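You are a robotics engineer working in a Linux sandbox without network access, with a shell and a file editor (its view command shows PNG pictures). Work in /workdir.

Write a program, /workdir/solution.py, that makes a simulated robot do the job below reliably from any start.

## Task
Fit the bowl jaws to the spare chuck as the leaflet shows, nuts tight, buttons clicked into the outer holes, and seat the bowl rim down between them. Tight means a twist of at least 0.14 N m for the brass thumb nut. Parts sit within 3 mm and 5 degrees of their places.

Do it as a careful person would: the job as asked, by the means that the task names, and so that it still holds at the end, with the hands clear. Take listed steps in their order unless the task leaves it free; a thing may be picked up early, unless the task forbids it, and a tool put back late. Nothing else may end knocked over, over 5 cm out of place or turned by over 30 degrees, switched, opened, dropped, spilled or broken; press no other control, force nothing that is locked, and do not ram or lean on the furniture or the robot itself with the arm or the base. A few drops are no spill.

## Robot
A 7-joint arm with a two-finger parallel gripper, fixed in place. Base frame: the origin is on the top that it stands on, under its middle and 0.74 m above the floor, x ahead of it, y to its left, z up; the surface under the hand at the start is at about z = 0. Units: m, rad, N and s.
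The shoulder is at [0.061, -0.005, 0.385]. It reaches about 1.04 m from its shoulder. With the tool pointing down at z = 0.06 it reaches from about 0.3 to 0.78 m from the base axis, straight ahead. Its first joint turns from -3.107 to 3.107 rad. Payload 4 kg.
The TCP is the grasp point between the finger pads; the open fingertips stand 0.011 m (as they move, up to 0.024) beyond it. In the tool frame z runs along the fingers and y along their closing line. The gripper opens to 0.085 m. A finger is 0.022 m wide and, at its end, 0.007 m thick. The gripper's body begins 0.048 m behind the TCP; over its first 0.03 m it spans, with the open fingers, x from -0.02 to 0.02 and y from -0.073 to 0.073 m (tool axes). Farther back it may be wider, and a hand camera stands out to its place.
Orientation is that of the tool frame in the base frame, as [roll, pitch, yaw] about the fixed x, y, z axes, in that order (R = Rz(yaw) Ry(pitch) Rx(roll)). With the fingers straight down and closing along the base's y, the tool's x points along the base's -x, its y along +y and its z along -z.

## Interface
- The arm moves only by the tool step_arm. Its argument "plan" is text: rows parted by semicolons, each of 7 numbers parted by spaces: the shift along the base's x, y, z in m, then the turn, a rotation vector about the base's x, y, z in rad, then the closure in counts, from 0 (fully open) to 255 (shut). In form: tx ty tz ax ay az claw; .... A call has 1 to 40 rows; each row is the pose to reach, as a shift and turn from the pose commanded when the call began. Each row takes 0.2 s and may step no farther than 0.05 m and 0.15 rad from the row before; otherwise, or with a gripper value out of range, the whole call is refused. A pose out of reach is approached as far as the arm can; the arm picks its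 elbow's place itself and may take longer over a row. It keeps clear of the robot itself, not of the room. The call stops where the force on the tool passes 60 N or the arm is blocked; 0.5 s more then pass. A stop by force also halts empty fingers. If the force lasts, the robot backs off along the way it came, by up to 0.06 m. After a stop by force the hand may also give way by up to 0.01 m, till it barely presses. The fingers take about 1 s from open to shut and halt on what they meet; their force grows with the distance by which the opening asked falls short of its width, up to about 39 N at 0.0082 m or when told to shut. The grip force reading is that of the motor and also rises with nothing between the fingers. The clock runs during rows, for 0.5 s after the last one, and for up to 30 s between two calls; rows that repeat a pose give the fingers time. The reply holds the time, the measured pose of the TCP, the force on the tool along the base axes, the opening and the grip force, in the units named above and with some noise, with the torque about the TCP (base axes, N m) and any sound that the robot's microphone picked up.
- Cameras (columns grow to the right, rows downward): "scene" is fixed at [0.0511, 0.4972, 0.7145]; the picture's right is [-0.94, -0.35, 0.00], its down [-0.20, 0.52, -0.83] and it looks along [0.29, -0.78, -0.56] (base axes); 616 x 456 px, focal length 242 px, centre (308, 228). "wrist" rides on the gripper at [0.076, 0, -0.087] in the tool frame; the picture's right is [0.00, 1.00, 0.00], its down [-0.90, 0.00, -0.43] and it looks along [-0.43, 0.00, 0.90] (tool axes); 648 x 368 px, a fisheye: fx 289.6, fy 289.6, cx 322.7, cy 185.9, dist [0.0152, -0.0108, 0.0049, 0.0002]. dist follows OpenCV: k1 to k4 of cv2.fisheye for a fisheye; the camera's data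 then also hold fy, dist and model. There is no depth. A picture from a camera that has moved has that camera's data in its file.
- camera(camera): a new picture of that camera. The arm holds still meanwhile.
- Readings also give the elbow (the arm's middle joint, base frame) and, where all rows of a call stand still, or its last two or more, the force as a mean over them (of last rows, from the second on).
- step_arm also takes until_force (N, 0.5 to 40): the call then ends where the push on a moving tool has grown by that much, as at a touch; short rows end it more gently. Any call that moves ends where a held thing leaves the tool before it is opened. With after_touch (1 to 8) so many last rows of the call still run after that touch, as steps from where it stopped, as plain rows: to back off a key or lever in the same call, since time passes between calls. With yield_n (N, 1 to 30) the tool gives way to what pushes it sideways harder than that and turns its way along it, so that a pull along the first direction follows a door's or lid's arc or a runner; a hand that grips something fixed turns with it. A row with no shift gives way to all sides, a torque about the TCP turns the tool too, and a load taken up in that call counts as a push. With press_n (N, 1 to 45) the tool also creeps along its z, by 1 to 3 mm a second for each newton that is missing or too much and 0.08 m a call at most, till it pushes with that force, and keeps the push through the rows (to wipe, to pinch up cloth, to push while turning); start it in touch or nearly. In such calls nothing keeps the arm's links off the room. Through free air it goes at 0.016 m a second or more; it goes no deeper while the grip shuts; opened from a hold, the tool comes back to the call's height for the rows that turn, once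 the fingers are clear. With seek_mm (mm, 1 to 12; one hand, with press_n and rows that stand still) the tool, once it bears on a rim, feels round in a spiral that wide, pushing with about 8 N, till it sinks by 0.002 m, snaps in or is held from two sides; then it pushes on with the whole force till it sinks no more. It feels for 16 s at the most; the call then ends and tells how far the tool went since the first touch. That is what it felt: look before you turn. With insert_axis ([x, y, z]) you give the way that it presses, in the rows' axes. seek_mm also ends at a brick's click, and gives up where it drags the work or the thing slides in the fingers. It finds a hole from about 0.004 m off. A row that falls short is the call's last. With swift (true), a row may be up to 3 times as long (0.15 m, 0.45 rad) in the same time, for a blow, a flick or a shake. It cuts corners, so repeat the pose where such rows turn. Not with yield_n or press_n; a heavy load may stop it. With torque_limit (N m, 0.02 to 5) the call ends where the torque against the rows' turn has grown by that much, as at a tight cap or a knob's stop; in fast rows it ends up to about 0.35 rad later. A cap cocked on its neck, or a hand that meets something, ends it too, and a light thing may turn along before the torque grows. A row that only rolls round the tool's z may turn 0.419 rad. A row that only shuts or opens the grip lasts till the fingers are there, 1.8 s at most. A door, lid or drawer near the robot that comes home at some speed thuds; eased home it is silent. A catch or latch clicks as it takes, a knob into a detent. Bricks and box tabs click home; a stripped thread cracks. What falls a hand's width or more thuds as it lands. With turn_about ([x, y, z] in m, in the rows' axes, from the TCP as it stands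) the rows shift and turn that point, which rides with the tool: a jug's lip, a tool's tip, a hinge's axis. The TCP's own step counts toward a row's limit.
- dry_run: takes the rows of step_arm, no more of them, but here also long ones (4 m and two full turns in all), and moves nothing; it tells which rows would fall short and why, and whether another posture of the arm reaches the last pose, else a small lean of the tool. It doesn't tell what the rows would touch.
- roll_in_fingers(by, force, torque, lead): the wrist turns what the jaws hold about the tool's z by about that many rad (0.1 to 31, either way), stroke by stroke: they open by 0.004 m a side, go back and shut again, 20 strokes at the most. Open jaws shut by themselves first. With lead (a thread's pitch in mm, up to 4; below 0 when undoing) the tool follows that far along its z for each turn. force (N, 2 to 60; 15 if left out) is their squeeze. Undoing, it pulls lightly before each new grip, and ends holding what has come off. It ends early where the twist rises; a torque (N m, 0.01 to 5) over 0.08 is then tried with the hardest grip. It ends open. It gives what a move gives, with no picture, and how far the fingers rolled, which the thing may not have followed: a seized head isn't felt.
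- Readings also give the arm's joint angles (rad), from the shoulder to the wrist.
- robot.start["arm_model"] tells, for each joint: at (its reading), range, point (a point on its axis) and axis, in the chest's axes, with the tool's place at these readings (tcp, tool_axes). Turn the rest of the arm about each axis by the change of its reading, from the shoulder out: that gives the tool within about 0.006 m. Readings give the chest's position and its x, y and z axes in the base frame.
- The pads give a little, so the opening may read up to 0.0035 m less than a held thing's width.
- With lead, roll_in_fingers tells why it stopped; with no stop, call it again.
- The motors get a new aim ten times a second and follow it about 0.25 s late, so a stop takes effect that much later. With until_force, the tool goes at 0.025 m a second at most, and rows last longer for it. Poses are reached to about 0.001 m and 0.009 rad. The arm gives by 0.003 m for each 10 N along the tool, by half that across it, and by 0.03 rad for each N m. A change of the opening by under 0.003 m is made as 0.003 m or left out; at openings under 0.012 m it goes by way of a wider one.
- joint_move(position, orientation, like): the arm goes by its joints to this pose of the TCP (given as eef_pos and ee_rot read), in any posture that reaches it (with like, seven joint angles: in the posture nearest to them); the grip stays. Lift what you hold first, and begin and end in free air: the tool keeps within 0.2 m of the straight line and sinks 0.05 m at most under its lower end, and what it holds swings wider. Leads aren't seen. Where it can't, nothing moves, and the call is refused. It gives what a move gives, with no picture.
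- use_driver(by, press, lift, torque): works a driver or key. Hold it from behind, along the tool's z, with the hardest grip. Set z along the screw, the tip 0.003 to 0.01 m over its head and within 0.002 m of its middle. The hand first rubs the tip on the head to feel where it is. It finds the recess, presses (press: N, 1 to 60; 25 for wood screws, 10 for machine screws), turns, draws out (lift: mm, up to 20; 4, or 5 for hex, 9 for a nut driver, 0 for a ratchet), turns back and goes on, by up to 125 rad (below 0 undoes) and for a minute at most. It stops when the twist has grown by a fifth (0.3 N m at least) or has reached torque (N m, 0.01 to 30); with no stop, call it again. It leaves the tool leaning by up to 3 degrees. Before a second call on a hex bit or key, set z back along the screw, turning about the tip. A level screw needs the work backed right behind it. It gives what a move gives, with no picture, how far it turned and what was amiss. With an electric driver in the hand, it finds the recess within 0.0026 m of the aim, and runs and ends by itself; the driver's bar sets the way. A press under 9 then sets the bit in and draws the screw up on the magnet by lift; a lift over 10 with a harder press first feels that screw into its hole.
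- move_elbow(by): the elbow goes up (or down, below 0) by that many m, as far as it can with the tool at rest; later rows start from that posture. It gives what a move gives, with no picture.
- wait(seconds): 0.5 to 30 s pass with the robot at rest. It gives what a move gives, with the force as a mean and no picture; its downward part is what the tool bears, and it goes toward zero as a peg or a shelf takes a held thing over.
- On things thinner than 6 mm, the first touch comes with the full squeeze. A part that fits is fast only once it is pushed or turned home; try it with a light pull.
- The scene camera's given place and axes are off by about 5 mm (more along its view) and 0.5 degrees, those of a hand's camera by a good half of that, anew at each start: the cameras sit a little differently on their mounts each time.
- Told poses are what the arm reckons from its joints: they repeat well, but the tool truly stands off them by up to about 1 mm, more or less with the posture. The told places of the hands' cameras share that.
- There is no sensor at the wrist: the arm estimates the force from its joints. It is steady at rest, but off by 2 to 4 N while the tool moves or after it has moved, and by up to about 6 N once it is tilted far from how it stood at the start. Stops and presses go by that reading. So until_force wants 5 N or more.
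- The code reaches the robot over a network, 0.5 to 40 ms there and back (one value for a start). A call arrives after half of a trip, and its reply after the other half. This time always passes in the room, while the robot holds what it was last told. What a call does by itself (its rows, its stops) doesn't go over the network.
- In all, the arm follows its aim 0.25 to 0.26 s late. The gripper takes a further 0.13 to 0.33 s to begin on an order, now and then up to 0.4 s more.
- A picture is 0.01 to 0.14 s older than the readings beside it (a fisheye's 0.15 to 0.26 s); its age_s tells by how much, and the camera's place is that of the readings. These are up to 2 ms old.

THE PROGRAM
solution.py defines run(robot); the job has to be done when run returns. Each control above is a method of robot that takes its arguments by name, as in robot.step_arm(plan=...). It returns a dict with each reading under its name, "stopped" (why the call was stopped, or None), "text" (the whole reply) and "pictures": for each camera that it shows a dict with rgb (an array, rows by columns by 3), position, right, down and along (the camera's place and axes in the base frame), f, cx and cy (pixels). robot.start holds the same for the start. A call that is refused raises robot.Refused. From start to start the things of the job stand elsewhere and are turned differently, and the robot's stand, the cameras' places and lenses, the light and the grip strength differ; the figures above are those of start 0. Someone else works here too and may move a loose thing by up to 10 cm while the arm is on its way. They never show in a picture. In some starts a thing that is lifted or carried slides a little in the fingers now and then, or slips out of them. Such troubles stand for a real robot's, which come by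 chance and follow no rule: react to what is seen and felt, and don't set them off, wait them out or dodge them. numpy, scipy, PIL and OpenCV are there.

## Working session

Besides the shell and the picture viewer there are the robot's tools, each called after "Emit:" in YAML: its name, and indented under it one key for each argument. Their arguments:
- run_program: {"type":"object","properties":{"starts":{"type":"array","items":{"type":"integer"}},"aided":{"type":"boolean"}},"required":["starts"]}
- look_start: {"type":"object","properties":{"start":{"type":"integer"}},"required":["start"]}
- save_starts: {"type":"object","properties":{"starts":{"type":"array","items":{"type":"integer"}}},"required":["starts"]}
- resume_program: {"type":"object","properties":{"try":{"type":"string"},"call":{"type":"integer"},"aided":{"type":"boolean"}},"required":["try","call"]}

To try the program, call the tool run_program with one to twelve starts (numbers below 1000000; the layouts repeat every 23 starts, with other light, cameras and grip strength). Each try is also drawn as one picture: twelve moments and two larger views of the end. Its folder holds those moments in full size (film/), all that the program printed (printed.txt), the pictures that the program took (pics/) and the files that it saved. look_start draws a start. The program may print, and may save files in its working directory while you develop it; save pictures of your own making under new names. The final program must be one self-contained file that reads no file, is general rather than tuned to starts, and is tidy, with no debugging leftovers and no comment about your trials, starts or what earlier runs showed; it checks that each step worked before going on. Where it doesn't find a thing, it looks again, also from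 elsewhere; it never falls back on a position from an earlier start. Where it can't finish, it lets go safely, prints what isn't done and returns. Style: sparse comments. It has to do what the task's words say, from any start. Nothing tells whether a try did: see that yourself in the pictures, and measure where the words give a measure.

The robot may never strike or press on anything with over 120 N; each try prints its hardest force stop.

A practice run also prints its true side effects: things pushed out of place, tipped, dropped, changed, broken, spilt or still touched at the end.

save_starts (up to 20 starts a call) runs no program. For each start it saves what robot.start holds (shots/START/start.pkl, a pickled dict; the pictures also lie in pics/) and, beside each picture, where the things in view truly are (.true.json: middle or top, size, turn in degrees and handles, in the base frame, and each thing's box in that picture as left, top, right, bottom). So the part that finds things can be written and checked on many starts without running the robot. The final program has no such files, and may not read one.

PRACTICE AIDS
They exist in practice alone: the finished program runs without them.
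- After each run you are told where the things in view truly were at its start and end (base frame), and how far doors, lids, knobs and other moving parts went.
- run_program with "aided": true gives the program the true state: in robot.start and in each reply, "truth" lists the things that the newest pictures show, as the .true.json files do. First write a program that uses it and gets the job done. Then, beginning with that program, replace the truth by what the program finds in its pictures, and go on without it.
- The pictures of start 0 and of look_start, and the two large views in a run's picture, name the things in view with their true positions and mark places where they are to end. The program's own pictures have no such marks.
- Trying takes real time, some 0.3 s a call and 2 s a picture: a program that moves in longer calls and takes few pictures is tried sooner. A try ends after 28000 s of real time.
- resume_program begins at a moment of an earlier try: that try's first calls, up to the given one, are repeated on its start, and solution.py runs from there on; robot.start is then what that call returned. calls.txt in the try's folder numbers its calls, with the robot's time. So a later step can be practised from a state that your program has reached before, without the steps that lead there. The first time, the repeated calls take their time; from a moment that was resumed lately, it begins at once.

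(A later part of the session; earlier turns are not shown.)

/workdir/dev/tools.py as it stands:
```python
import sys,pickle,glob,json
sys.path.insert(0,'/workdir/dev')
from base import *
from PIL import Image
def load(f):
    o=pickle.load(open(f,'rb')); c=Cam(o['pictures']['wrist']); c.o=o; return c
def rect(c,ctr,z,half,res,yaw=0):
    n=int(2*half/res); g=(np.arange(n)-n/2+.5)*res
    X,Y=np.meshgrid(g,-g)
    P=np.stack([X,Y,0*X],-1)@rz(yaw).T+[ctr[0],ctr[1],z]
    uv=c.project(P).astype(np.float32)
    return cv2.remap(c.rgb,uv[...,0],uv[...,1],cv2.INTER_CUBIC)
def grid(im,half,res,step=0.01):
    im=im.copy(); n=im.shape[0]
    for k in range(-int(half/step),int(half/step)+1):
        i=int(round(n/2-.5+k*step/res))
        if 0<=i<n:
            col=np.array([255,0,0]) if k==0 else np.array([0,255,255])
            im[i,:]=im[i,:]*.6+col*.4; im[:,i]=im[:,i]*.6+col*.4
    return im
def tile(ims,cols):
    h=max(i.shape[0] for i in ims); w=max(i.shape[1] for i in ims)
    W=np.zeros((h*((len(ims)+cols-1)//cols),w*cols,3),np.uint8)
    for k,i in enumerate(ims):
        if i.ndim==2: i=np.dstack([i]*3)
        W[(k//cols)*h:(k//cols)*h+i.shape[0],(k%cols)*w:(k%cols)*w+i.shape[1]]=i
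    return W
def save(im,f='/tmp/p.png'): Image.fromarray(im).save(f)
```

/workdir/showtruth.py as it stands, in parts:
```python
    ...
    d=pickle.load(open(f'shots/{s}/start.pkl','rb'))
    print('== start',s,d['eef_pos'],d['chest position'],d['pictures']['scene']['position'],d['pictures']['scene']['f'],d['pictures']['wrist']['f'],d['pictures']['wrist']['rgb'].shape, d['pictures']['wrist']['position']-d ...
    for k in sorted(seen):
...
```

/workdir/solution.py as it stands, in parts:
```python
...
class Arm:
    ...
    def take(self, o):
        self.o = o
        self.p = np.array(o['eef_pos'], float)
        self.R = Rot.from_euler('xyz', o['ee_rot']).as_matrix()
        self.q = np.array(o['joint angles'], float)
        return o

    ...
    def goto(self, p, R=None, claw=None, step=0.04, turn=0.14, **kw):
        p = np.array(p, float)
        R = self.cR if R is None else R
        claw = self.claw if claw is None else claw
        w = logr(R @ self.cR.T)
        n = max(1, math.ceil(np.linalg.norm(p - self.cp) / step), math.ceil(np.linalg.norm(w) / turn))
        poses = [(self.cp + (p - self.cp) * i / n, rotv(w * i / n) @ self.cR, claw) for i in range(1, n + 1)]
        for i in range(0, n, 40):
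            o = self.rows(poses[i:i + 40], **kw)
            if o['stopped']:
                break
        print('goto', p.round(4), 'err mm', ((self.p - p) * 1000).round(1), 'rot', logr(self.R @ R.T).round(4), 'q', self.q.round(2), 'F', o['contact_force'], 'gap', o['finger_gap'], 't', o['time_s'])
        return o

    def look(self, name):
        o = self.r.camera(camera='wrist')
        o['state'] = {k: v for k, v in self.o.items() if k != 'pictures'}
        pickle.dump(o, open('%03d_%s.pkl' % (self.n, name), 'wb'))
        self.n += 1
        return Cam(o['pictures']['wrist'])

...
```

View /tmp/p.png

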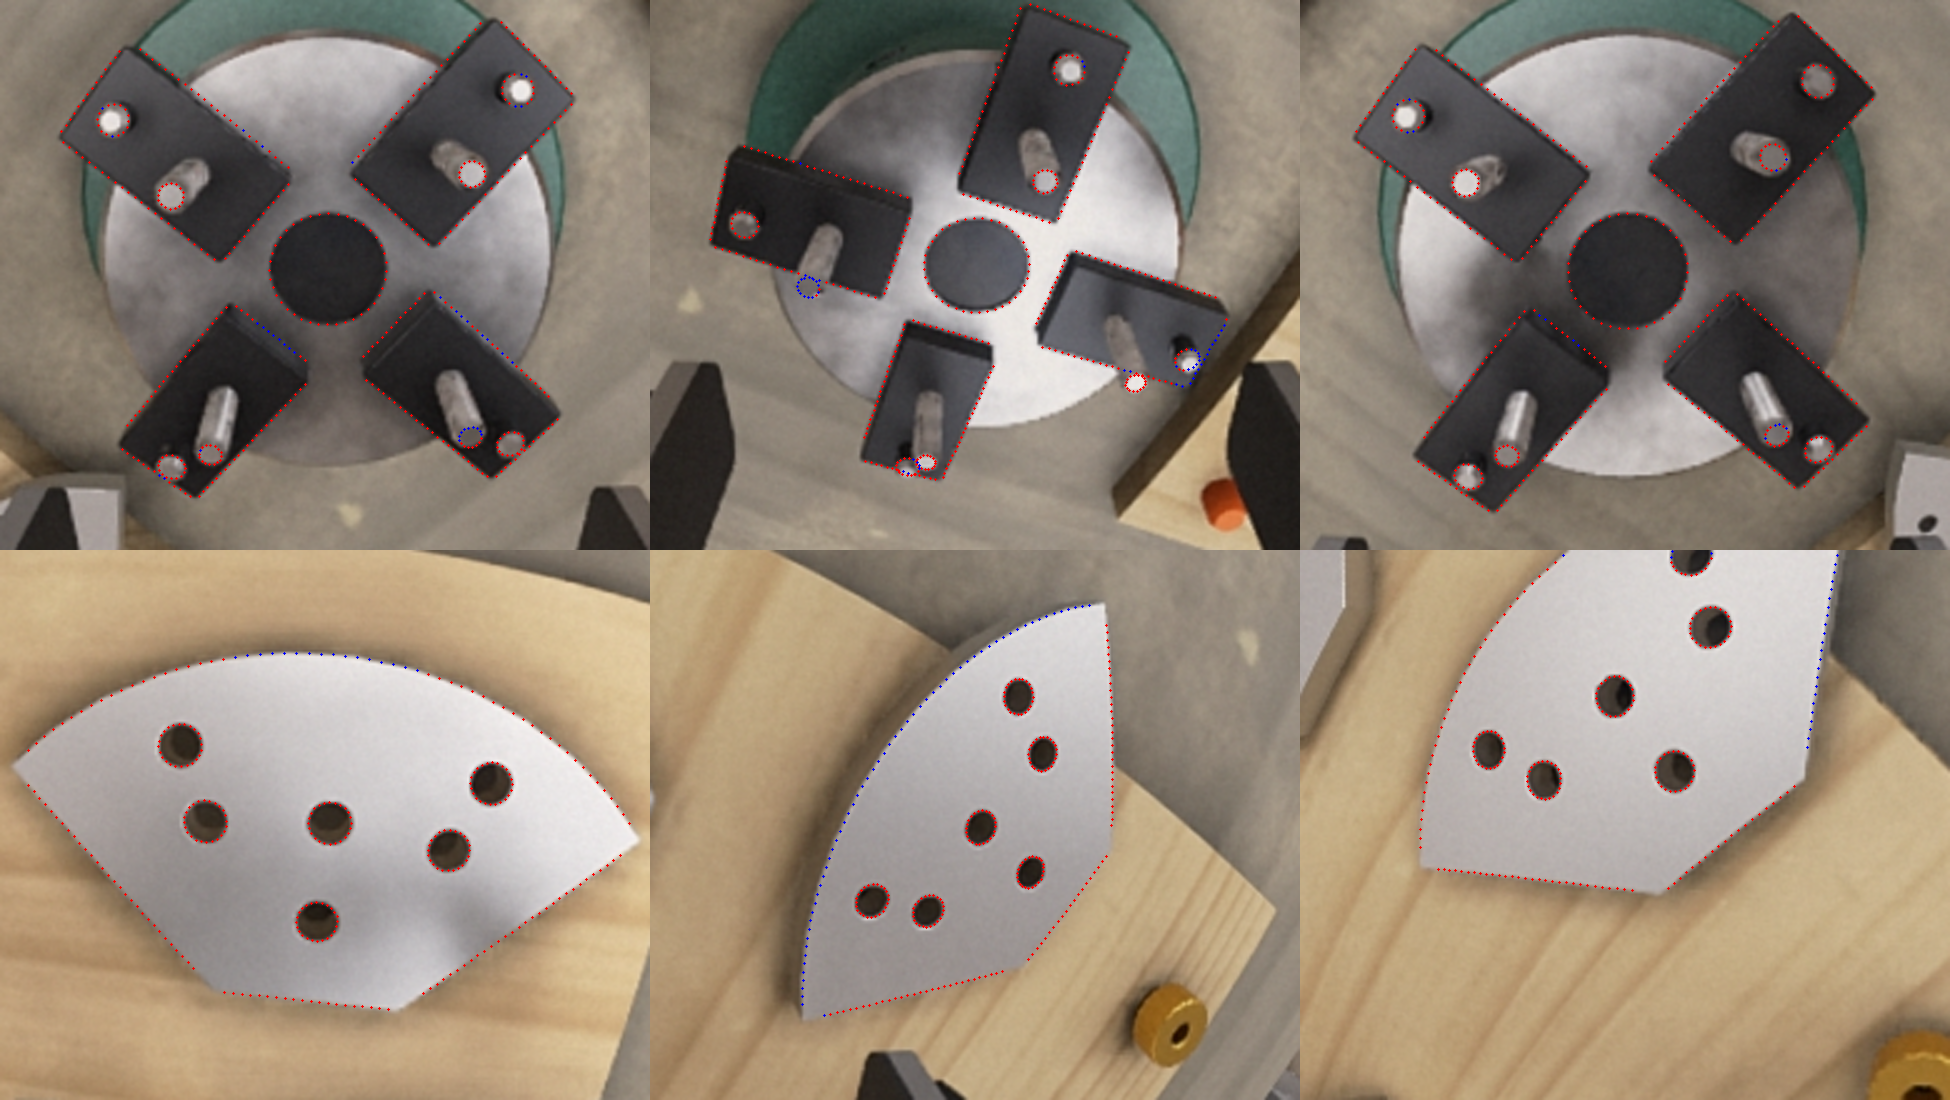

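```bash
cd /workdir/dev; mkdir -p src; cat > src/a_geom.py <<'E'
"""Fits four jaw plates, four thumb nuts, eight buttons and a bowl to the spare chuck."""
import itertools
import math

import cv2
import numpy as np
from scipy.ndimage import gaussian_filter1d
from scipy.spatial.transform import Rotation

X, Y, Z = np.eye(3)
MM = 0.001
DEG = math.pi / 180

# The parts, in metres. A plate's origin is the chuck's axis in its top face, y along its slide.
BOARD_Z = 0.018
FACE_Z, SLIDE_Z, STUD_Z = 0.0723, 0.080, 0.102
STUD_R, PIN_R, INNER_R, OUTER_R = 0.033, 0.050, 0.052, 0.065
PLATE_T, PLATE_IN, PLATE_OUT, HOLE_R = 0.010, 0.0182, 0.0767, 0.0036
PLATE_MID = np.array([0, (PLATE_IN + PLATE_OUT) / 2, 0])
DECK_Z = SLIDE_Z + PLATE_T
NUT_R, NUT_H = 0.0105, 0.014
BUTTON_R, BUTTON_H, STEM = 0.008, 0.016, 0.009
BOWL_R, BOWL_H, FOOT_R = 0.056, 0.056, 0.022

# The wrist camera's nominal place in the tool frame.
EYE_AT = np.array([0.0762, 0, -0.087])
EYE_AXES = np.array([[0, 1, 0], [-0.9026, 0, -0.4304], [-0.4304, 0, 0.9026]]).T
FULL_GAP = 0.085


class Failed(Exception):
    """A step could not be done."""


def unit(v):
    v = np.asarray(v, float)
    return v / np.maximum(np.linalg.norm(v, axis=-1, keepdims=True), 1e-12)


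def norm(v):
    return float(np.linalg.norm(v))


def cross(a, b):
    a, b = np.asarray(a, float), np.asarray(b, float)
    return a[..., [1, 2, 0]] * b[..., [2, 0, 1]] - a[..., [2, 0, 1]] * b[..., [1, 2, 0]]


def turn(v):
    return cv2.Rodrigues(np.array(v, float))[0]


def turn_of(R):
    return Rotation.from_matrix(R).as_rotvec()


def yawed(a):
    return turn(a * Z)


def heading(v):
    return math.atan2(v[1], v[0])


def toward(a):
    return np.array([math.cos(a), math.sin(a), 0.0])


def wrap(a, period=2 * math.pi):
    return (a + period / 2) % period - period / 2


def at_height(p, z):
    return np.array([p[0], p[1], z])


def apart(p, q):
    return math.hypot(p[0] - q[0], p[1] - q[1])


def hand_axes(side, lean=0.0):
    """Tool axes with the camera on the heading `side` and the fingers swung that way by `lean`."""
    return yawed(side) @ turn(-lean * Y) @ np.diag([1.0, -1.0, -1.0])


def tip_length(gap):
    """How far the fingertips stand beyond the TCP at this opening."""
    return math.sqrt(0.0575 ** 2 - (gap / 2 - 0.0055) ** 2) - 0.033


class Pose:
    def __init__(self, p, R=None):
        self.p = np.array(p, float)
        self.R = np.eye(3) if R is None else np.array(R, float)

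    def __call__(self, points):
        return np.asarray(points, float) @ self.R.T + self.p

    def __matmul__(self, other):
        return Pose(self(other.p), self.R @ other.R)

    def inv(self):
        return Pose(-self.R.T @ self.p, self.R.T)

    def shifted(self, d):
        return Pose(self.p + d, self.R)

    def blend(self, other, s):
        return Pose(self.p + s * (other.p - self.p), turn(s * turn_of(other.R @ self.R.T)) @ self.R)

    @property
    def tilt(self):
        return math.acos(min(1.0, abs(self.R[2, 2])))
E
cat > src/b_arm.py <<'E'


class Kinematics:
    def __init__(self, start):
        model = start['arm_model']
        chest = Pose(start['chest position'], np.array(start['chest axes']).T)
        self.rest = np.array(model['at'])
        self.low, self.high = np.array(model['range']).T
        self.points = chest(model['point'])
        self.axes = unit(model['axis']) @ chest.R.T
        u, _, vt = np.linalg.svd(np.array(model['tool_axes']).T)
        self.tool = chest @ Pose(model['tcp'], u @ vt)
        self.shoulder = at_height(self.points[0], self.points[1][2])
        self.upper = norm(self.points[3] - self.points[1])
        self.fore = norm(self.points[5] - self.points[3])
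        self.hand = norm(self.tool.p - self.points[5])

    def forward(self, q):
        R, t = np.eye(3), np.zeros(3)
        points, axes = [], []
        for point, axis, angle in zip(self.points, self.axes, q - self.rest):
            points.append(R @ point + t)
            axes.append(R @ axis)
            R = R @ turn(axis * angle)
            t = points[-1] - R @ point
        return Pose(t, R) @ self.tool, np.array(points), np.array(axes)

    def azimuth(self, p):
        return heading(p - self.shoulder)

    def span(self, pose):
        return norm(pose.p - pose.R[:, 2] * self.hand - self.shoulder)

    def in_span(self, pose):
        return 0.256 < self.span(pose) < self.upper + self.fore - 0.008

    def solve(self, pose, q):
        """Joint angles for this pose near q, with the third joint kept."""
        q, free = q.copy(), [0, 1, 3, 4, 5, 6]
        for _ in range(25):
            now, points, axes = self.forward(q)
            miss = np.r_[pose.p - now.p, 0.3 * turn_of(pose.R @ now.R.T)]
            if norm(miss) < 3e-4:
                q[6] = wrap(q[6])
                return q
            J = np.c_[cross(axes, now.p - points), 0.3 * axes].T[:, free]
            step = np.linalg.solve(J.T @ J + 1e-5 * np.eye(6), J.T @ miss)
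            q[free] += step * min(1.0, 0.5 / np.abs(step).max())
        return None

    def posture(self, pose):
        """An elbow-up posture with room in every joint, or None."""
        if not self.in_span(pose):
            return None
        wrist = pose.p - pose.R[:, 2] * self.hand - self.shoulder
        a, b, d = self.upper, self.fore, norm(wrist)
        bend = math.pi - math.acos((a * a + b * b - d * d) / (2 * a * b))
        lift = math.acos(wrist[2] / d) - math.acos((a * a + d * d - b * b) / (2 * a * d))
        swing = heading(wrist)
        pitch = math.pi - math.asin(np.clip(pose.R[:, 2] @ toward(swing), -1, 1))
        seed = np.array([swing, lift, 0, bend, 0, pitch - lift - bend, wrap(heading(pose.R[:, 0]) - swing)])
        for swivel in (0, 0.3, -0.3, 0.6, -0.6):
            seed[2] = swivel
            q = self.solve(pose, seed)
            room = np.array([0.1, 0.1, 0.1, 0.02, 0.1, 0.05, 0.12])
            if q is not None and np.all(q > self.low + room) and np.all(q < self.high - room):
                return q
        return None


class Arm:
    """Moves the robot, and keeps its readings and the pose that it was last sent to."""

    def __init__(self, robot):
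        self.robot = robot
        self.kin = Kinematics(robot.start)
        self.mount = Pose(EYE_AT, EYE_AXES)
        self.claw = 0
        self.read(robot.start)

    def read(self, reply, aim=None):
        self.reply = reply
        self.pose = Pose(reply['eef_pos'], Rotation.from_euler('xyz', reply['ee_rot']).as_matrix())
        self.q = np.array(reply['joint angles'], float)
        self.gap = reply['finger_gap']
        self.force = np.array(reply['contact_force'], float)
        self.stopped = reply['stopped']
        self.text = reply['text']
        self.aim = aim if aim is not None and not self.stopped else self.pose
        if norm(self.aim.p - self.pose.p) > 2 * MM + 0.4 * MM * norm(self.force):
            self.aim = self.pose

    def send(self, poses, **options):
        rows = (np.r_[p.p - self.aim.p, turn_of(p.R @ self.aim.R.T)] for p in poses)
        plan = '; '.join(' '.join('%.5f' % v for v in row) + ' %d' % self.claw for row in rows)
        self.read(self.robot.step_arm(plan=plan, **options), None if 'press_n' in options else poses[-1])

    def path(self, goals, step):
        poses, last = [], self.aim
        for goal in goals:
            n = max(1, math.ceil(max(norm(goal.p - last.p) / step, norm(turn_of(goal.R @ last.R.T)) / 0.12)))
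            poses += [last.blend(goal, (i + 1) / n) for i in range(n)]
            last = goal
        return poses

    def move(self, *goals, step=0.03, rest=1, **options):
        """Straight lines through the goals. Tells whether the arm got there unstopped."""
        poses = self.path(goals, step) + [goals[-1]] * rest
        for i in range(0, len(poses), 40):
            self.send(poses[i:i + 40], **options)
            if self.stopped:
                return False
        return True

    def shift(self, d, **options):
        return self.move(self.aim.shifted(d), **options)

    def settle(self, goal, within=0.15 * MM):
        """Brings the measured pose onto the goal."""
        for _ in range(4):
            miss, twist = goal.p - self.pose.p, turn_of(goal.R @ self.pose.R.T)
            if norm(miss[:2]) < within and abs(miss[2]) < 0.5 * MM and norm(twist) < 0.005:
                break
            self.move(Pose(self.aim.p + miss, turn(twist) @ self.aim.R), step=0.01)

    def swing(self, goal):
        """A move by the joints, which also sets the elbow upright."""
        q = self.kin.posture(goal)
        if q is None:
            raise Failed('a pose is out of reach')
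        rpy = Rotation.from_matrix(goal.R).as_euler('xyz')
        try:
            self.read(self.robot.joint_move(position=goal.p.tolist(), orientation=rpy.tolist(), like=q.tolist()), goal)
        except self.robot.Refused as why:
            raise Failed('a move was refused: %s' % why)

    def grip(self, gap):
        self.claw = int(np.clip(round(255 * (1 - gap / FULL_GAP)), 0, 255))
        self.send([self.aim] * 3)

    def pause(self, seconds=0.5):
        self.read(self.robot.wait(seconds=seconds), self.aim)

    def look(self):
        picture = self.robot.camera(camera='wrist')['pictures']['wrist']
        return View(picture, self.pose, self.mount, self.gap)
E
cat > src/c_view.py <<'E'


class View:
    """A wrist picture, placed by the tool's pose and the camera's mount."""

    def __init__(self, picture, tool, mount, gap):
        self.rgb = np.ascontiguousarray(picture['rgb'][..., :3], np.uint8)
        self.light = ((self.rgb / 255.0) ** 2.2).astype(np.float32)
        self.f = picture['f']
        self.centre = np.array([picture['cx'], picture['cy']])
        self.k = picture['dist']
        self.size = np.array(self.rgb.shape[1::-1])
        self.tool, self.gap = tool, gap
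        self.eye = tool @ mount
        self.clear = self.unhidden()

    def unhidden(self):
        """The pixels that show the room: neither the fingers nor the lens's rim."""
        hidden = np.zeros(self.rgb.shape[:2], np.uint8)
        h, t = self.gap / 2, tip_length(self.gap)
        pad = [(h, t), (h + 0.008, t), (h + 0.014, t - 0.02), (h + 0.014, t - 0.04), (h, t - 0.04)]
        links = [(h + 0.004, t - 0.04), (h + 0.03, t - 0.037), (max(h + 0.036, 0.055), t - 0.06),
                 (0.07, -0.085), (0.004, -0.085), (0.004, -0.07)]
        for side in (-1, 1):
            for width, outline in ((0.0115, pad), (0.02, links)):
                corners = [[x, side * y, z] for x in (-width, 0, width) for y, z in outline]
                cv2.fillConvexPoly(hidden, cv2.convexHull(self.project(self.tool(corners)).round().astype(np.int32)), 1)
        hidden = cv2.dilate(hidden, np.ones((5, 5), np.uint8))
        v, u = np.indices(hidden.shape)
        clear = (hidden == 0) & (np.hypot(u - self.centre[0], v - self.centre[1]) < 1.08 * self.f)
        clear[:3] = clear[-22:] = clear[:, :3] = clear[:, -3:] = False
        return clear

    def stretch(self, angle):
        a = angle * angle
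        return 1 + a * (self.k[0] + a * (self.k[1] + a * (self.k[2] + a * self.k[3])))

    def project(self, points):
        q = (np.asarray(points, float) - self.eye.p) @ self.eye.R
        r = np.maximum(np.hypot(q[..., 0], q[..., 1]), 1e-12)
        angle = np.minimum(np.arctan2(r, q[..., 2]), 1.6)
        return self.centre + q[..., :2] * (self.f * angle * self.stretch(angle) / r)[..., None]

    def rays(self, uv):
        xy = (np.asarray(uv, float) - self.centre) / self.f
        r = np.maximum(np.linalg.norm(xy, axis=-1, keepdims=True), 1e-12)
        angle = r
        for _ in range(5):
            angle = r / self.stretch(angle)
        return np.concatenate([xy * np.sin(angle) / r, np.cos(angle)], -1) @ self.eye.R.T

    def on_level(self, uv, z):
        d = self.rays(uv)
        return self.eye.p + d * ((z - self.eye.p[2]) / np.minimum(d[..., 2:], -1e-3))

    def sees(self, uv):
        at = np.clip(np.round(uv).astype(int), 0, self.size - 1)
        return self.clear[at[..., 1], at[..., 0]]

    def sample(self, image, uv):
        uv = uv.astype(np.float32)
        return cv2.remap(image, uv[..., 0], uv[..., 1], cv2.INTER_LINEAR, borderMode=cv2.BORDER_REPLICATE)

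    def edges(self, points, outward, along, polarity, reach):
        """The picture's edge next to each model point: its place, normal and strength.

        Polarity is 1 where the outside is lighter, -1 where it is darker, 0 where only the colour tells."""
        uv = self.project(points)
        tangent = unit(self.project(points + 1e-4 * along) - uv)
        normal = tangent[:, ::-1] * [-1, 1]
        normal *= np.where(np.sum((self.project(points + 1e-4 * outward) - uv) * normal, 1) < 0, -1, 1)[:, None]
        s = np.arange(-reach - 3, reach + 3.01, 0.25)
        across = uv[:, None] + normal[:, None] * s[:, None]
        profile = sum(self.sample(self.light, across + k * tangent[:, None]) for k in (-0.8, 0, 0.8)) / 3
        slope = gaussian_filter1d(profile, 2.5, axis=1, order=1, mode='nearest') * 4
        level = gaussian_filter1d(profile.mean(2), 8, axis=1, mode='nearest')
        change = np.where(polarity[:, None] == 0, np.linalg.norm(slope, axis=2) / 1.7, polarity[:, None] * slope.mean(2))
        strength = change / np.sqrt(level + 0.01) * 115
        peak = (change >= np.roll(change, 1, 1)) & (change > np.roll(change, -1, 1)) & (np.abs(s) <= reach)
        score = np.where(peak, strength * np.exp(-0.5 * (s / reach) ** 2), 0)
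        row, i = np.arange(len(uv)), np.clip(score.argmax(1), 1, len(s) - 2)
        a, b, c = change[row, i - 1], change[row, i], change[row, i + 1]
        offset = s[i] + 0.25 * np.clip(0.5 * (a - c) / np.minimum(a - 2 * b + c, -1e-9), -1, 1)
        weight = np.where(score[row, i] > 2.0, np.minimum(strength[row, i] / 12, 1), 0)
        return offset, normal, weight, self.sees(uv) & self.sees(uv + normal * offset[:, None])


def ring(centre, radius, n, polarity, arc=(0, 2 * math.pi)):
    """Model points of a level circle: place, outward normal, tangent and polarity in each row."""
    a = arc[0] + (np.arange(n) + 0.5) / n * (arc[1] - arc[0])
    out = np.stack([np.cos(a), np.sin(a), 0 * a], 1)
    return np.c_[centre + radius * out, out, cross(Z, out), np.full(n, polarity)]


def stroke(a, b, n, polarity, outward=None):
    """Model points of a straight edge; by default its outside is on the right."""
    a, b = np.array(a, float), np.array(b, float)
    along = unit(b - a)
    outward = cross(along, Z) if outward is None else outward
    places = a + 1.5 * MM * along + np.linspace(0, 1, n)[:, None] * (b - a - 3 * MM * along)
    return np.c_[places, np.tile(np.r_[outward, along, polarity], (n, 1))]


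def facing(rows, eye):
    return np.sum((eye - rows[:, :3]) * rows[:, 3:6], 1) > 0


def outline(rows, eye, height):
    """The silhouette of a prism whose top edge is given."""
    rows = rows.copy()
    rows[facing(rows, eye), 2] -= height
    return rows


class Fit:
    """Lays a shape's edges onto one or more views.

    `loose` gives the spread allowed to the shape's shift and turn in the frame `axes` (0 holds it).
    With `mount` the camera's place on the hand is fitted too."""

    def __init__(self, views, shape, pose, loose, reaches=(6, 4, 2.5, 1.5, 1.5), axes=None, mount=None, hide=None):
        self.pose, self.mount = pose, mount
        axes = np.eye(3) if axes is None else axes
        spread = np.r_[loose, [0.006] * 3 + [0.008] * 3 if mount else [0] * 6]
        free = spread > 0
        total = np.zeros(free.sum())
        for reach in reaches:
            found = [self.observe(view, shape, reach, axes, hide) for view in views]
            J, offset, weight = (np.concatenate(x) for x in zip(*found))
            J, prior = J[:, free], (0.5 / spread[free]) ** 2
            step = np.zeros(free.sum())
            for scale in reach * np.array([1, 0.7, 0.5, 0.35, 0.25, 0.25, 0.25]):
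                w = weight / (1 + ((J @ step - offset) / max(scale, 0.35)) ** 2) ** 2
                step = np.linalg.solve(J.T @ (J * w[:, None]) + np.diag(prior), J.T @ (w * offset) - prior * total)
            total += step
            full = np.zeros(12)
            full[free] = step
            self.pose = Pose(self.pose.p + axes @ full[:3], turn(axes @ full[3:6]) @ self.pose.R)
            if mount:
                self.mount = self.mount @ Pose(full[6:9], turn(full[9:]))
                for view in views:
                    view.eye = view.tool @ self.mount
        self.count = len(offset)
        self.match = float(np.sum((np.abs(J @ step - offset) < 0.7) & (weight > 0))) / max(self.count, 1)

    def observe(self, view, shape, reach, axes, hide):
        rows = shape(self.pose.inv()(view.eye.p))
        points, R = self.pose(rows[:, :3]), self.pose.R
        offset, normal, weight, seen = view.edges(points, rows[:, 3:6] @ R.T, rows[:, 6:9] @ R.T, rows[:, 9], reach)
        if hide:
            seen &= ~hide(view, points)
        uv = view.project(points)
        slope = np.stack([np.sum((view.project(points + 1e-5 * e) - uv) * normal, 1) / 1e-5 for e in np.eye(3)], 1)
        J = np.c_[slope @ axes, cross(points - self.pose.p, slope) @ axes,
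                  -slope @ view.eye.R, -cross(points - view.eye.p, slope) @ view.eye.R]
        return J[seen], offset[seen], weight[seen]

    def holds(self, match, count):
        return self.match >= match and self.count >= count
E
cat > src/d_shapes.py <<'E'


HOLES = np.array([STUD_R * Y, PIN_R * Y] + [r * toward(math.pi / 2 + s * math.pi / 8)
                                            for r in (INNER_R, OUTER_R) for s in (-1, 1)])
PLATE_CORNERS = np.array([[-0.0533, 0.0552, 0], [-0.0163, PLATE_IN, 0], [0.0163, PLATE_IN, 0], [0.0533, 0.0552, 0]])
PLATE_EDGE = np.vstack([stroke(a, b, n, 0) for a, b, n in zip(PLATE_CORNERS, PLATE_CORNERS[1:], (24, 16, 24))]
                       + [ring(0, PLATE_OUT, 50, 0, (48 * DEG, 132 * DEG))])
PLATE_HOLES = np.vstack([ring(hole, HOLE_R, 20, 1) for hole in HOLES])
SLIDE_CORNERS = np.array([[-0.011, 0.018, SLIDE_Z], [0.011, 0.018, SLIDE_Z], [0.011, 0.058, SLIDE_Z],
                          [-0.011, 0.058, SLIDE_Z]])
SLIDE_EDGES = [np.vstack([stroke(c[i], c[(i + 1) % 4], (12, 24)[i % 2], 1) for i in range(4)])
               for c in (SLIDE_CORNERS @ yawed(k * math.pi / 2).T for k in range(4))]


def plate_shape(eye):
    return np.vstack([PLATE_HOLES, PLATE_EDGE[~facing(PLATE_EDGE, eye)]])


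def chuck_shape(eye, slides=range(4)):
    parts = [outline(SLIDE_EDGES[k], eye, SLIDE_Z - FACE_Z) for k in slides]
    return np.vstack([ring(FACE_Z * Z, 0.0119, 40, 1)] + parts)
E
cat > devwrap.py <<'E'


import pickle as _pickle
_run = run


class _Spy:
    def __init__(self, robot):
        self._r, self.start, self.Refused, self._n, self._k = robot, robot.start, robot.Refused, 0, 0
        self._last = robot.start
        self._log = open('log.txt', 'w')

    def __getattr__(self, name):
        def call(**kw):
            self._k += 1
            o = getattr(self._r, name)(**kw)
            short = {k: v for k, v in kw.items() if k != 'plan'}
            if 'plan' in kw:
                rows = kw['plan'].split(';')
                short['rows'] = (len(rows), rows[-1])
            if name == 'camera':
                pic = o['pictures'][kw['camera']]
                _pickle.dump(dict(pic=pic, state={k: v for k, v in self._last.items() if k not in ('pictures', 'truth')}, truth=o.get('truth'),
                                  mount=(_ARM[0].mount.p, _ARM[0].mount.R) if _ARM else None), open('v%04d_%s.pkl' % (self._k, kw['camera']), 'wb'))
                self.truth = o.get('truth')
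                self._log.write('%d camera %s\n' % (self._k, kw['camera']))
            else:
                if 'eef_pos' in o:
                    self._last = o
                text = ' | '.join(l for l in o['text'].split('\n') if not l.startswith(('chest', 'elbow', 'joints allow', 'truth')))
                self._log.write('%d %s %s\n     -> %s\n' % (self._k, name, short, text))
            self._log.flush()
            return o
        return call


_ARM = []
_init = Arm.__init__


def _init2(self, robot):
    _init(self, robot)
    _ARM[:] = [self]


Arm.__init__ = _init2


def run(robot):
    import builtins
    spy = _Spy(robot)
    _print = builtins.print

    def both(*a, **k):
        _print('[%d]' % spy._k, *a, **k)
        _print('##', *a, file=spy._log)
    globals()['print'] = both
    np.set_printoptions(precision=4, suppress=True, linewidth=200)
    _run(spy)
E
cat > ex3.py <<'E'


def run(robot):
    arm = Arm(robot)
    print(arm.kin.upper, arm.kin.fore, arm.kin.hand, arm.kin.shoulder)
    chuck = Pose([0.5, -0.064, 0], yawed(139 * DEG))
    az = arm.kin.azimuth(chuck.p)
    views = []
    for side, h, off in ((0, 0.2, 0.03), (-2.3, 0.135, 0.04), (-0.8, 0.13, 0.02), (0.8, 0.13, 0.05), (2.3, 0.135, 0.03)):
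        goal = Pose(at_height(chuck.p, h) - off * toward(az + side), hand_axes(az + side))
        arm.swing(goal); arm.pause()
        print(arm.pose.p - goal.p, arm.q, arm.kin.posture(goal))
        views.append(arm.look())
    fit = Fit(views, chuck_shape, chuck, [0.01, 0.01, 0, 0, 0, 0.1], (10, 8, 6, 4, 2.5, 1.5, 1.5), mount=arm.mount)
    arm.mount, chuck = fit.mount, fit.pose
    print('cal', fit.match, fit.count, fit.mount.p, turn_of(EYE_AXES.T @ fit.mount.R), chuck.p, heading(chuck.R[:, 0]))
    R = yawed(135 * DEG)
    plate = Pose(np.array([0.584, -0.26, 0.028]) - R @ PLATE_MID, R)
    side = 135 * DEG - math.pi
    arm.shift(0.05 * Z)
    arm.swing(Pose(plate(PLATE_MID) + 0.15 * Z, hand_axes(side)))
    arm.move(Pose(plate(PLATE_MID) + 0.045 * Z - 0.02 * toward(side), hand_axes(side)), rest=2)
    fit = Fit([arm.look()], plate_shape, plate, [0.01, 0.01, 0.01, 0.1, 0.1, 0.1])
    plate = fit.pose
    print('plate', fit.match, fit.count, plate(PLATE_MID), turn_of(plate.R))
    side = heading(plate.R[:, 0]) - math.pi
    grasp = Pose(at_height(plate(PLATE_MID), BOARD_Z + 0.0015 + tip_length(0.0585)), hand_axes(side))
    arm.grip(0.072)
    arm.move(grasp.shifted(0.02 * Z), grasp, step=0.01)
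    arm.settle(grasp)
    arm.grip(0)
    arm.pause()
    held = arm.pose.inv() @ plate
    def inhand(held):
        v = arm.look()
        fit = Fit([v], plate_shape, arm.pose @ held, [0.01, 0.01, 0.01, 0.1, 0.1, 0.1])
        held = arm.pose.inv() @ fit.pose
        print('held', fit.match, fit.count, held(PLATE_MID), turn_of(held.R @ np.diag([-1, 1, -1])), arm.gap)
        return held, v
    print('expected', held(PLATE_MID))
    held, v = inhand(held)
    arm.shift(0.03 * Z, step=0.01, rest=2)
    held, v = inhand(held)
    arm.move(Pose(at_height(arm.aim.p, 0.17), arm.aim.R))
    seats = [chuck @ Pose(DECK_Z * Z, yawed(k * math.pi / 2)) for k in range(4)]
    seat = min(seats, key=lambda s: norm(turn_of((s @ held.inv()).R @ arm.pose.R.T)))
    goal = seat @ held.inv()
    arm.swing(goal.shifted(0.06 * Z))
    arm.move(goal.shifted(0.026 * Z), step=0.01, rest=2)
    held, v = inhand(held)
    goal = seat @ held.inv()
    arm.settle(goal.shifted(0.025 * Z))
    held, v = inhand(held)
    print('goal', goal.p)
    arm.shift(-0.028 * Z, step=0.002, until_force=6, rest=0)
    print('down', arm.pose.p - goal.p, arm.stopped, arm.force)
    held, v = inhand(held)
    if arm.pose.p[2] - goal.p[2] < 0.002:
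        arm.grip(0.068)
        arm.shift(0.04 * Z, step=0.01, rest=2)
        fit = Fit([arm.look()], plate_shape, seat, [0.01, 0.01, 0.01, 0.1, 0.1, 0.1])
        d = seat.inv() @ fit.pose
        print('seated', fit.match, fit.count, d.p, turn_of(d.R))
E
cat > build.sh <<'E'
#!/bin/bash
# build.sh [experiment.py] : dev build with the spy wrapper; build.sh final : the clean program
cd /workdir/dev
if [ "$1" = final ]; then cat src/*.py > ../solution.py; else cat src/*.py $@ devwrap.py > ../solution.py; fi
cat src/*.py > lib.py
python3 -m py_compile ../solution.py
E
chmod +x build.sh; ./build.sh ex3.py; python3 - <<'E'
from lib import *
import pickle,time
d=pickle.load(open('/workdir/shots/0/start.pkl','rb'))
k=Kinematics(d)
t=time.time()
for s in (0,1,2,3,-3,-2,3.14):
    print(k.posture(Pose([0.5,-0.064,0.13],hand_axes(s-0.144))).round(2))
print(time.time()-t)
print(k.posture(Pose([0.84,-0.283,0.04],hand_axes(-0.35,0.4))), hand_axes(0,0.4))
print(k.forward(np.array([0.07,1.22,0.64,1.02,-0.68,1.08,-2.6]))[0].p, tip_length(0.085),tip_length(0.0585),tip_length(0.021))
E
```

```text
[-0.15  0.71  0.    1.86  0.    0.57  0.  ]
[-0.15  0.71  0.    1.86  0.    0.57  1.  ]
[-0.15  0.71  0.    1.86  0.    0.57  2.  ]
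[-0.35  0.74 -0.3   1.85  0.36  0.6   2.68]
[ 0.06  0.72  0.3   1.87 -0.35  0.6  -2.68]
[-0.15  0.71  0.    1.86  0.    0.57 -2.  ]
[ 0.06  0.72  0.3   1.87 -0.35  0.6  -2.82]
0.007323503494262695
[-3.49350477e-01  1.43633471e+00  0.00000000e+00  5.12358579e-01
  2.36965363e-04  7.92822868e-01 -5.03164925e-04] [[ 0.92106099  0.          0.38941834]
 [ 0.         -1.          0.        ]
 [ 0.38941834  0.         -0.92106099]]
[ 0.69812011 -0.11998813  0.06744285] 0.011014202253363622 0.01936590016413353 0.024282196186948005
```

Emit:
run_program:
  starts: [0]
  aided: true

```text
start 0: the program ran to its end; ended at 71 s after 41 calls; force stops 0; side effects: bj chuck is still touched; picture: runs/008_start0/film.png
truly, at the start (base frame, m): spare chuck middle [0.5, -0.064, 0.051], turned 139.0 degrees; jaw plate middle [0.751, -0.285, 0.023], turned 135.0 degrees; jaw plate middle [0.623, -0.167, 0.023], turned 126.0 degrees; jaw plate middle [0.725, -0.415, 0.021], turned 12.0 degrees; jaw plate middle [0.584, -0.26, 0.023], turned 135.0 degrees; turned bowl middle [0.285, 0.042, 0.046], turned 131.0 degrees; brass thumb nut middle [0.824, -0.244, 0.025], turned 135.0 degrees; rubber button middle [0.455, 0.091, 0.022], turned 131.0 degrees; rubber button middle [0.422, 0.129, 0.022], turned 131.0 degrees; brass thumb nut middle [0.781, -0.218, 0.025], turned -97.0 degrees; rubber button middle [0.389, 0.166, 0.022], turned 131.0 degrees; rubber button middle [0.357, 0.204, 0.022], turned 131.0 degrees; brass thumb nut middle [0.739, -0.159, 0.025], turned 135.0 degrees; rubber button middle [0.417, 0.058, 0.022], turned 131.0 degrees; rubber button middle [0.385, 0.096, 0.022], turned 131.0 degrees; brass thumb nut middle [0.696, -0.117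, 0.025], turned 135.0 degrees
truly, at the end (base frame, m): spare chuck middle [0.5, -0.064, 0.051], turned 139.0 degrees; jaw plate middle [0.751, -0.285, 0.023], turned 135.0 degrees; jaw plate middle [0.623, -0.167, 0.023], turned 126.0 degrees; jaw plate middle [0.635, -0.298, 0.023], turned 137.0 degrees; turned bowl middle [0.285, 0.042, 0.046], turned 131.0 degrees; rubber button middle [0.455, 0.091, 0.022], turned 131.0 degrees; rubber button middle [0.422, 0.129, 0.022], turned 131.0 degrees; rubber button middle [0.389, 0.166, 0.022], turned 131.0 degrees; rubber button middle [0.357, 0.204, 0.022], turned 131.0 degrees; brass thumb nut middle [0.696, -0.117, 0.025], turned 135.0 degrees; rubber button middle [0.352, 0.134, 0.022], turned 131.0 degrees; rubber button middle [0.319, 0.171, 0.022], turned 131.0 degrees; bowl jaws leaflet middle [0.315, -0.273, 0.133], turned 133.0 degrees; button board middle [0.33, 0.082, 0.009], turned 131.0 degrees; jaw board middle [0.689, -0.251, 0.013], turned 135.0 degrees
[0] 0.4208703632193462 0.31441517655447165 0.3095001292406889 [ 0.06   -0.      0.3847]
[2] [ 0.0002 -0.0001  0.0002] [-0.155  0.524 -0.016  1.913  0.017  0.703 -0.012] [-0.1474  0.5247  0.      1.9117  0.      0.7051  0.0033]
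[5] [ 0.0003  0.0001 -0.0001] [-0.052  0.738  0.049  1.759 -0.056  0.646 -2.309] [-0.0837  0.7388  0.      1.7582  0.      0.6445 -2.3604]
[8] [ 0.0002 -0.0002  0.    ] [-0.113  0.693  0.003  1.902 -0.005  0.548 -0.826] [-0.1139  0.692   0.      1.9068  0.      0.5427 -0.8302]
[11] [ 0.0001 -0.0001  0.    ] [-0.253  0.667 -0.026  1.976  0.035  0.496  0.857] [-0.2348  0.6672  0.      1.9735  0.      0.5008  0.8908]
[14] [ 0.     -0.0005 -0.0002] [-0.22   0.73  -0.035  1.784  0.037  0.628  2.316] [-0.1952  0.7286  0.      1.7837  0.      0.6292  2.3511]
[15] cal 0.9337050805452293 1614 [ 0.0729 -0.002  -0.0823] [-0.002  -0.0071  0.0036] [ 0.5002 -0.064   0.    ] 2.427095372712841
[19] plate 0.10952380952380952 210 [ 0.5829 -0.2582  0.0241] [-0.0651 -0.0037  2.2793]
[27] expected [-0.0009  0.0002  0.0177]
[28] held 0.21428571428571427 56 [-0.0002 -0.0006  0.0138] [ 0.0036  0.0555 -0.0163] 0.0
[30] held 0.14285714285714285 42 [-0.0017  0.0006  0.0119] [-0.004   0.0599 -0.0099] 0.0
[34] held 0.25 44 [-0.0031  0.0023  0.0146] [-0.0192  0.033  -0.053 ] 0.0
[39] held 0.05714285714285714 35 [-0.0025  0.0014  0.0154] [-0.0167  0.0326 -0.0519] 0.0
[39] goal [ 0.4731 -0.101   0.1045]
[40] down [-0.0002 -0.0002  0.0153] stopped in row 8: the force on the tool changed by as much as was asked; the commanded pose now lies on the row's line, as far along as the tool got [-1.   2.2 -0.4]
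[41] held 0.1794871794871795 78 [ 0.0012 -0.0004  0.0171] [0.0293 0.0607 0.0645] 0.0
```

```bash
cd /workdir/runs/008_start0; sed -n 1,60p log.txt | cut -c1-330; python3 - <<'E'
import sys; sys.path.insert(0,'/workdir/dev')
from tools import *
ims=[pickle.load(open(f,'rb'))['pic']['rgb'] for f in sorted(glob.glob('v*.pkl'))[2:8]]
save(tile(ims,3))
E
```

```text
## 0.4208703632193462 0.31441517655447165 0.3095001292406889 [ 0.06   -0.      0.3847]
1 joint_move {'position': [0.4703122915026576, -0.05968259751970921, 0.2], 'orientation': [3.141592653589793, 0.0, -0.14441487059851132], 'like': [-0.14739984677721354, 0.5247258680367665, 0.0, 1.91167783502046, 3.439578483228657e-05, 0.7051120358446185, 0.003308493062157858]}
     -> time_s: 7.8 | eef_pos: [0.4704, -0.0597, 0.2] | ee_rot: [3.138, -0.002, -0.143] | contact_force: [1.3, -1.9, -1.4] | moment: [0.47, 0.17, 0.07] | finger_gap: 0.0851 | grip_force: 0.1 | joint angles: [-0.155, 0.525, -0.016, 1.913, 0.017, 0.703, -0.012]
2 wait {'seconds': 0.5}
     -> time_s: 8.9 | eef_pos: [0.4705, -0.0598, 0.2002] | ee_rot: [3.138, -0.002, -0.143] | contact_force: [1.4, -1.9, -1.4] | mean force: [1.4, -1.89, -1.31] | moment: [0.46, 0.18, 0.06] | finger_gap: 0.0851 | grip_force: 0.0 | joint angles: [-0.155, 0.524, -0.016, 1.913, 0.017, 0.703, -0.012]
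## [ 0.0002 -0.0001  0.0002] [-0.155  0.524 -0.016  1.913  0.017  0.703 -0.012] [-0.1474  0.5247  0.      1.9117  0.      0.7051  0.0033]
3 camera wrist
4 joint_move {'position': [0.5306662904415228, -0.03831773704370723, 0.135], 'orientation': [3.1415926535897927, 0.0, -2.444414870598511], 'like': [-0.08365836988616462, 0.738774591918817, 0.0, 1.758207795227879, 2.01791974729986e-05, 0.6445331785676913, -2.36043016672805]}
     -> time_s: 16.4 | eef_pos: [0.5309, -0.0382, 0.1346] | ee_rot: [-3.141, 0.0, -2.442] | contact_force: [-1.3, 0.0, -1.3] | moment: [0.15, -0.14, 0.04] | finger_gap: 0.0851 | grip_force: 0.0 | joint angles: [-0.052, 0.738, 0.049, 1.759, -0.056, 0.646, -2.311]
5 wait {'seconds': 0.5}
     -> time_s: 17.4 | eef_pos: [0.531, -0.0382, 0.1349] | ee_rot: [-3.141, 0.0, -2.442] | contact_force: [-1.2, -0.1, -1.3] | mean force: [-1.28, 0.11, -1.29] | moment: [0.2, -0.13, 0.03] | finger_gap: 0.0851 | grip_force: 0.1 | joint angles: [-0.052, 0.738, 0.049, 1.759, -0.056, 0.646, -2.309]
## [ 0.0003  0.0001 -0.0001] [-0.052  0.738  0.049  1.759 -0.056  0.646 -2.309] [-0.0837  0.7388  0.      1.7582  0.      0.6445 -2.3604]
6 camera wrist
7 joint_move {'position': [0.48827565951390667, -0.04779691880640746, 0.13], 'orientation': [3.141592653589793, 0.0, -0.9444148705985114], 'like': [-0.1138685224735166, 0.6920454433749155, 0.0, 1.9067850750781283, 1.232752067045843e-05, 0.5426851310278326, -0.8302096149101597]}
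     -> time_s: 22.5 | eef_pos: [0.4884, -0.0481, 0.1301] | ee_rot: [3.14, 0.002, -0.946] | contact_force: [1.1, 0.2, -0.8] | moment: [0.28, 0.27, -0.08] | finger_gap: 0.0851 | grip_force: 0.0 | joint angles: [-0.113, 0.693, 0.003, 1.904, -0.005, 0.548, -0.826]
8 wait {'seconds': 0.5}
     -> time_s: 23.6 | eef_pos: [0.4885, -0.048, 0.13] | ee_rot: [3.14, 0.002, -0.946] | contact_force: [0.9, 0.2, -0.8] | mean force: [1.0, 0.22, -0.79] | moment: [0.29, 0.23, -0.1] | finger_gap: 0.0851 | grip_force: 0.0 | joint angles: [-0.113, 0.693, 0.003, 1.902, -0.005, 0.548, -0.826]
## [ 0.0002 -0.0002  0.    ] [-0.113  0.693  0.003  1.902 -0.005  0.548 -0.826] [-0.1139  0.692   0.      1.9068  0.      0.5427 -0.8302]
9 camera wrist
10 joint_move {'position': [0.4603654322310956, -0.09448115873407906, 0.13], 'orientation': [3.141592653589793, 0.0, 0.6555851294014885], 'like': [-0.23482404531681705, 0.6672199241533359, 0.0, 1.9735348839704696, 8.889172863250184e-06, 0.5007608807888793, 0.8907506461967669]}
     -> time_s: 29.2 | eef_pos: [0.4604, -0.0947, 0.1299] | ee_rot: [3.14, -0.002, 0.653] | contact_force: [-0.2, 1.0, 0.2] | moment: [0.27, 0.05, -0.15] | finger_gap: 0.0851 | grip_force: 0.0 | joint angles: [-0.255, 0.668, -0.026, 1.976, 0.035, 0.496, 0.857]
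11 wait {'seconds': 0.5}
     -> time_s: 30.2 | eef_pos: [0.4605, -0.0946, 0.13] | ee_rot: [3.14, -0.002, 0.653] | contact_force: [-0.4, 1.1, 0.2] | mean force: [-0.25, 0.99, 0.32] | moment: [0.23, 0.03, -0.14] | finger_gap: 0.0851 | grip_force: 0.0 | joint angles: [-0.253, 0.667, -0.026, 1.976, 0.035, 0.496, 0.857]
## [ 0.0001 -0.0001  0.    ] [-0.253  0.667 -0.026  1.976  0.035  0.496  0.857] [-0.2348  0.6672  0.      1.9735  0.      0.5008  0.8908]
12 camera wrist
13 joint_move {'position': [0.516560698765907, -0.08901486071088316, 0.135], 'orientation': [-3.1415926535897927, 0.0, 2.1555851294014885], 'like': [-0.19519300399446765, 0.728612223506627, 0.0, 1.7836922733641163, 1.9416277814721903e-05, 0.629211111135305, 2.351105799858769]}
     -> time_s: 35.2 | eef_pos: [0.5165, -0.0895, 0.1347] | ee_rot: [-3.141, -0.002, 2.152] | contact_force: [-0.5, -1.2, -0.3] | moment: [0.23, 0.09, -0.09] | finger_gap: 0.0851 | grip_force: 0.0 | joint angles: [-0.22, 0.731, -0.035, 1.784, 0.037, 0.628, 2.316]
14 wait {'seconds': 0.5}
     -> time_s: 36.2 | eef_pos: [0.5166, -0.0895, 0.1348] | ee_rot: [-3.141, 0.0, 2.152] | contact_force: [-0.4, -1.3, -0.3] | mean force: [-0.52, -1.34, -0.46] | moment: [0.26, 0.1, -0.08] | finger_gap: 0.0851 | grip_force: 0.0 | joint angles: [-0.22, 0.73, -0.035, 1.784, 0.037, 0.628, 2.316]
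## [ 0.     -0.0005 -0.0002] [-0.22   0.73  -0.035  1.784  0.037  0.628  2.316] [-0.1952  0.7286  0.      1.7837  0.      0.6292  2.3511]
15 camera wrist
## cal 0.9337050805452293 1614 [ 0.0729 -0.002  -0.0823] [-0.002  -0.0071  0.0036] [ 0.5002 -0.064   0.    ] 2.427095372712841
16 step_arm {'rows': (3, ' 0.00000 0.00000 0.05000 0.00000 0.00000 0.00000 0')}
     -> time_s: 37.6 | eef_pos: [0.5165, -0.0886, 0.185] | ee_rot: [3.14, 0.0, 2.152] | contact_force: [0.9, 0.7, -0.5] | moment: [0.11, 0.14, -0.14] | finger_gap: 0.0851 | grip_force: 0.1 | joint angles: [-0.209, 0.635, -0.021, 1.752, 0.016, 0.754, 2.332]
17 joint_move {'position': [0.584, -0.26, 0.178], 'orientation': [3.141592653589793, 0.0, -0.7853981633974483], 'like': [-0.46257863507746677, 0.8655578718570479, 0.0, 1.2763529718454714, 3.6776637030543457e-05, 0.9996048252151566, -0.322517707423013]}
     -> time_s: 45.9 | eef_pos: [0.5845, -0.26, 0.1777] | ee_rot: [-3.137, 0.002, -0.782] | contact_force: [-0.4, 0.2, -0.9] | moment: [0.18, 0.09, -0.17] | finger_gap: 0.0851 | grip_force: 0.1 | joint angles: [-0.457, 0.866, 0.014, 1.276, -0.019, 1.0, -0.304]
18 step_arm {'rows': (6, ' -0.01414 0.01414 -0.10500 0.00000 0.00000 0.00000 0')}
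     -> time_s: 47.6 | eef_pos: [0.5699, -0.2461, 0.0729] | ee_rot: [-3.142, -0.002, -0.782] | contact_force: [0.3, 0.8, -1.3] | mean force: [0.31, 0.79, -1.74] | moment: [0.11, 0.34, 0.05] | finger_gap: 0.0851 | grip_force: 0.0 | joint angles: [-0.44, 0.995, 0.021, 1.403, -0.026, 0.742, -0.312]
19 camera wrist
## plate 0.10952380952380952 210 [ 0.5829 -0.2582  0.0241] [-0.0651 -0.0037  2.2793]
20 step_arm {'rows': (3, ' 0.00000 0.00000 0.00000 0.00000 0.00000 0.00000 39')}
     -> time_s: 49.2 | eef_pos: [0.5699, -0.2461, 0.0729] | ee_rot: [-3.142, -0.002, -0.782] | contact_force: [0.3, 1.0, -1.4] | mean force: [0.39, 0.87, -1.33] | moment: [0.11, 0.32, 0.05] | finger_gap: 0.0723 | grip_force: 0.1 | joint angles: [-0.44, 0.995, 0.021, 1.403, -0.026, 0.742, -0.312]
21 step_arm {'rows': (7, ' 0.01302 -0.01235 -0.03413 0.00000 0.00000 -0.07686 39')}
     -> time_s: 51.2 | eef_pos: [0.5828, -0.2586, 0.039] | ee_rot: [-3.141, 0.0, -0.859] | contact_force: [-0.4, 0.5, -0.4] | moment: [0.06, 0.15, -0.12] | finger_gap: 0.0723 | grip_force: 0.1 | joint angles: [-0.44, 1.084, 0.04, 1.321, -0.052, 0.738, -0.361]
22 step_arm {'rows': (2, ' 0.00008 0.00039 -0.00013 -0.00039 0.00045 -0.00326 39')}
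     -> time_s: 52.1 | eef_pos: [0.5828, -0.2585, 0.039] | ee_rot: [3.141, 0.0, -0.868] | contact_force: [-0.1, 0.7, -0.2] | moment: [0.03, 0.19, -0.16] | finger_gap: 0.0723 | grip_force: 0.0 | joint angles: [-0.438, 1.084, 0.044, 1.321, -0.056, 0.738, -0.368]
23 step_arm {'rows': (2, ' 0.00008 0.00029 -0.00013 0.00038 -0.00045 0.00574 39')}
     -> time_s: 53.0 | eef_pos: [0.5835, -0.257, 0.0392] | ee_rot: [3.141, 0.0, -0.859] | contact_force: [0.0, 0.5, -0.8] | moment: [0.13, 0.16, -0.28] | finger_gap: 0.0723 | grip_force: 0.1 | joint angles: [-0.436, 1.084, 0.042, 1.321, -0.052, 0.738, -0.363]
24 step_arm {'rows': (2, ' -0.00062 -0.00121 -0.00033 0.00039 -0.00045 -0.00326 39')}
     -> time_s: 54.0 | eef_pos: [0.5828, -0.2584, 0.0381] | ee_rot: [3.141, 0.0, -0.859] | contact_force: [0.1, 0.7, -0.7] | moment: [0.17, 0.27, -0.07] | finger_gap: 0.0723 | grip_force: 0.0 | joint angles: [-0.44, 1.086, 0.04, 1.321, -0.052, 0.737, -0.361]
25 step_arm {'rows': (2, ' 0.00008 0.00019 0.00077 0.00039 -0.00045 -0.00326 39')}
     -> time_s: 54.9 | eef_pos: [0.5828, -0.2584, 0.0392] | ee_rot: [3.141, 0.0, -0.867] | contact_force: [0.5, 0.7, -1.2] | moment: [0.1, 0.27, -0.16] | finger_gap: 0.0723 | grip_force: 0.1 | joint angles: [-0.438, 1.084, 0.044, 1.321, -0.056, 0.738, -0.368]
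26 step_arm {'rows': (3, ' 0.00000 0.00000 0.00000 0.00000 0.00000 0.00000 255')}
     -> time_s: 57.4 | eef_pos: [0.5836, -0.2587, 0.0418] | ee_rot: [3.141, -0.002, -0.867] | contact_force: [-0.5, 2.5, 4.4] | mean force: [-0.21, 1.72, 2.36] | moment: [-0.08, 0.07, 0.06] | finger_gap: 0.0 | grip_force: 28.5 | joint angles: [-0.44, 1.079, 0.042, 1.321, -0.056, 0.742, -0.367]
27 wait {'seconds': 0.5}
     -> time_s: 58.5 | eef_pos: [0.5836, -0.2587, 0.0418] | ee_rot: [3.141, -0.002, -0.867] | contact_force: [-0.3, 2.5, 4.3] | mean force: [-0.51, 2.46, 4.2] | moment: [-0.09, 0.11, 0.06] | finger_gap: 0.0 | grip_force: 28.6 | joint angles: [-0.44, 1.079, 0.042, 1.321, -0.056, 0.742, -0.367]
## expected [-0.0009  0.0002  0.0177]
28 camera wrist
## held 0.21428571428571427 56 [-0.0002 -0.0006  0.0138] [ 0.0036  0.0555 -0.0163] 0.0
29 step_arm {'rows': (5, ' 0.00000 0.00000 0.03000 0.00000 0.00000 0.00000 255')}
```

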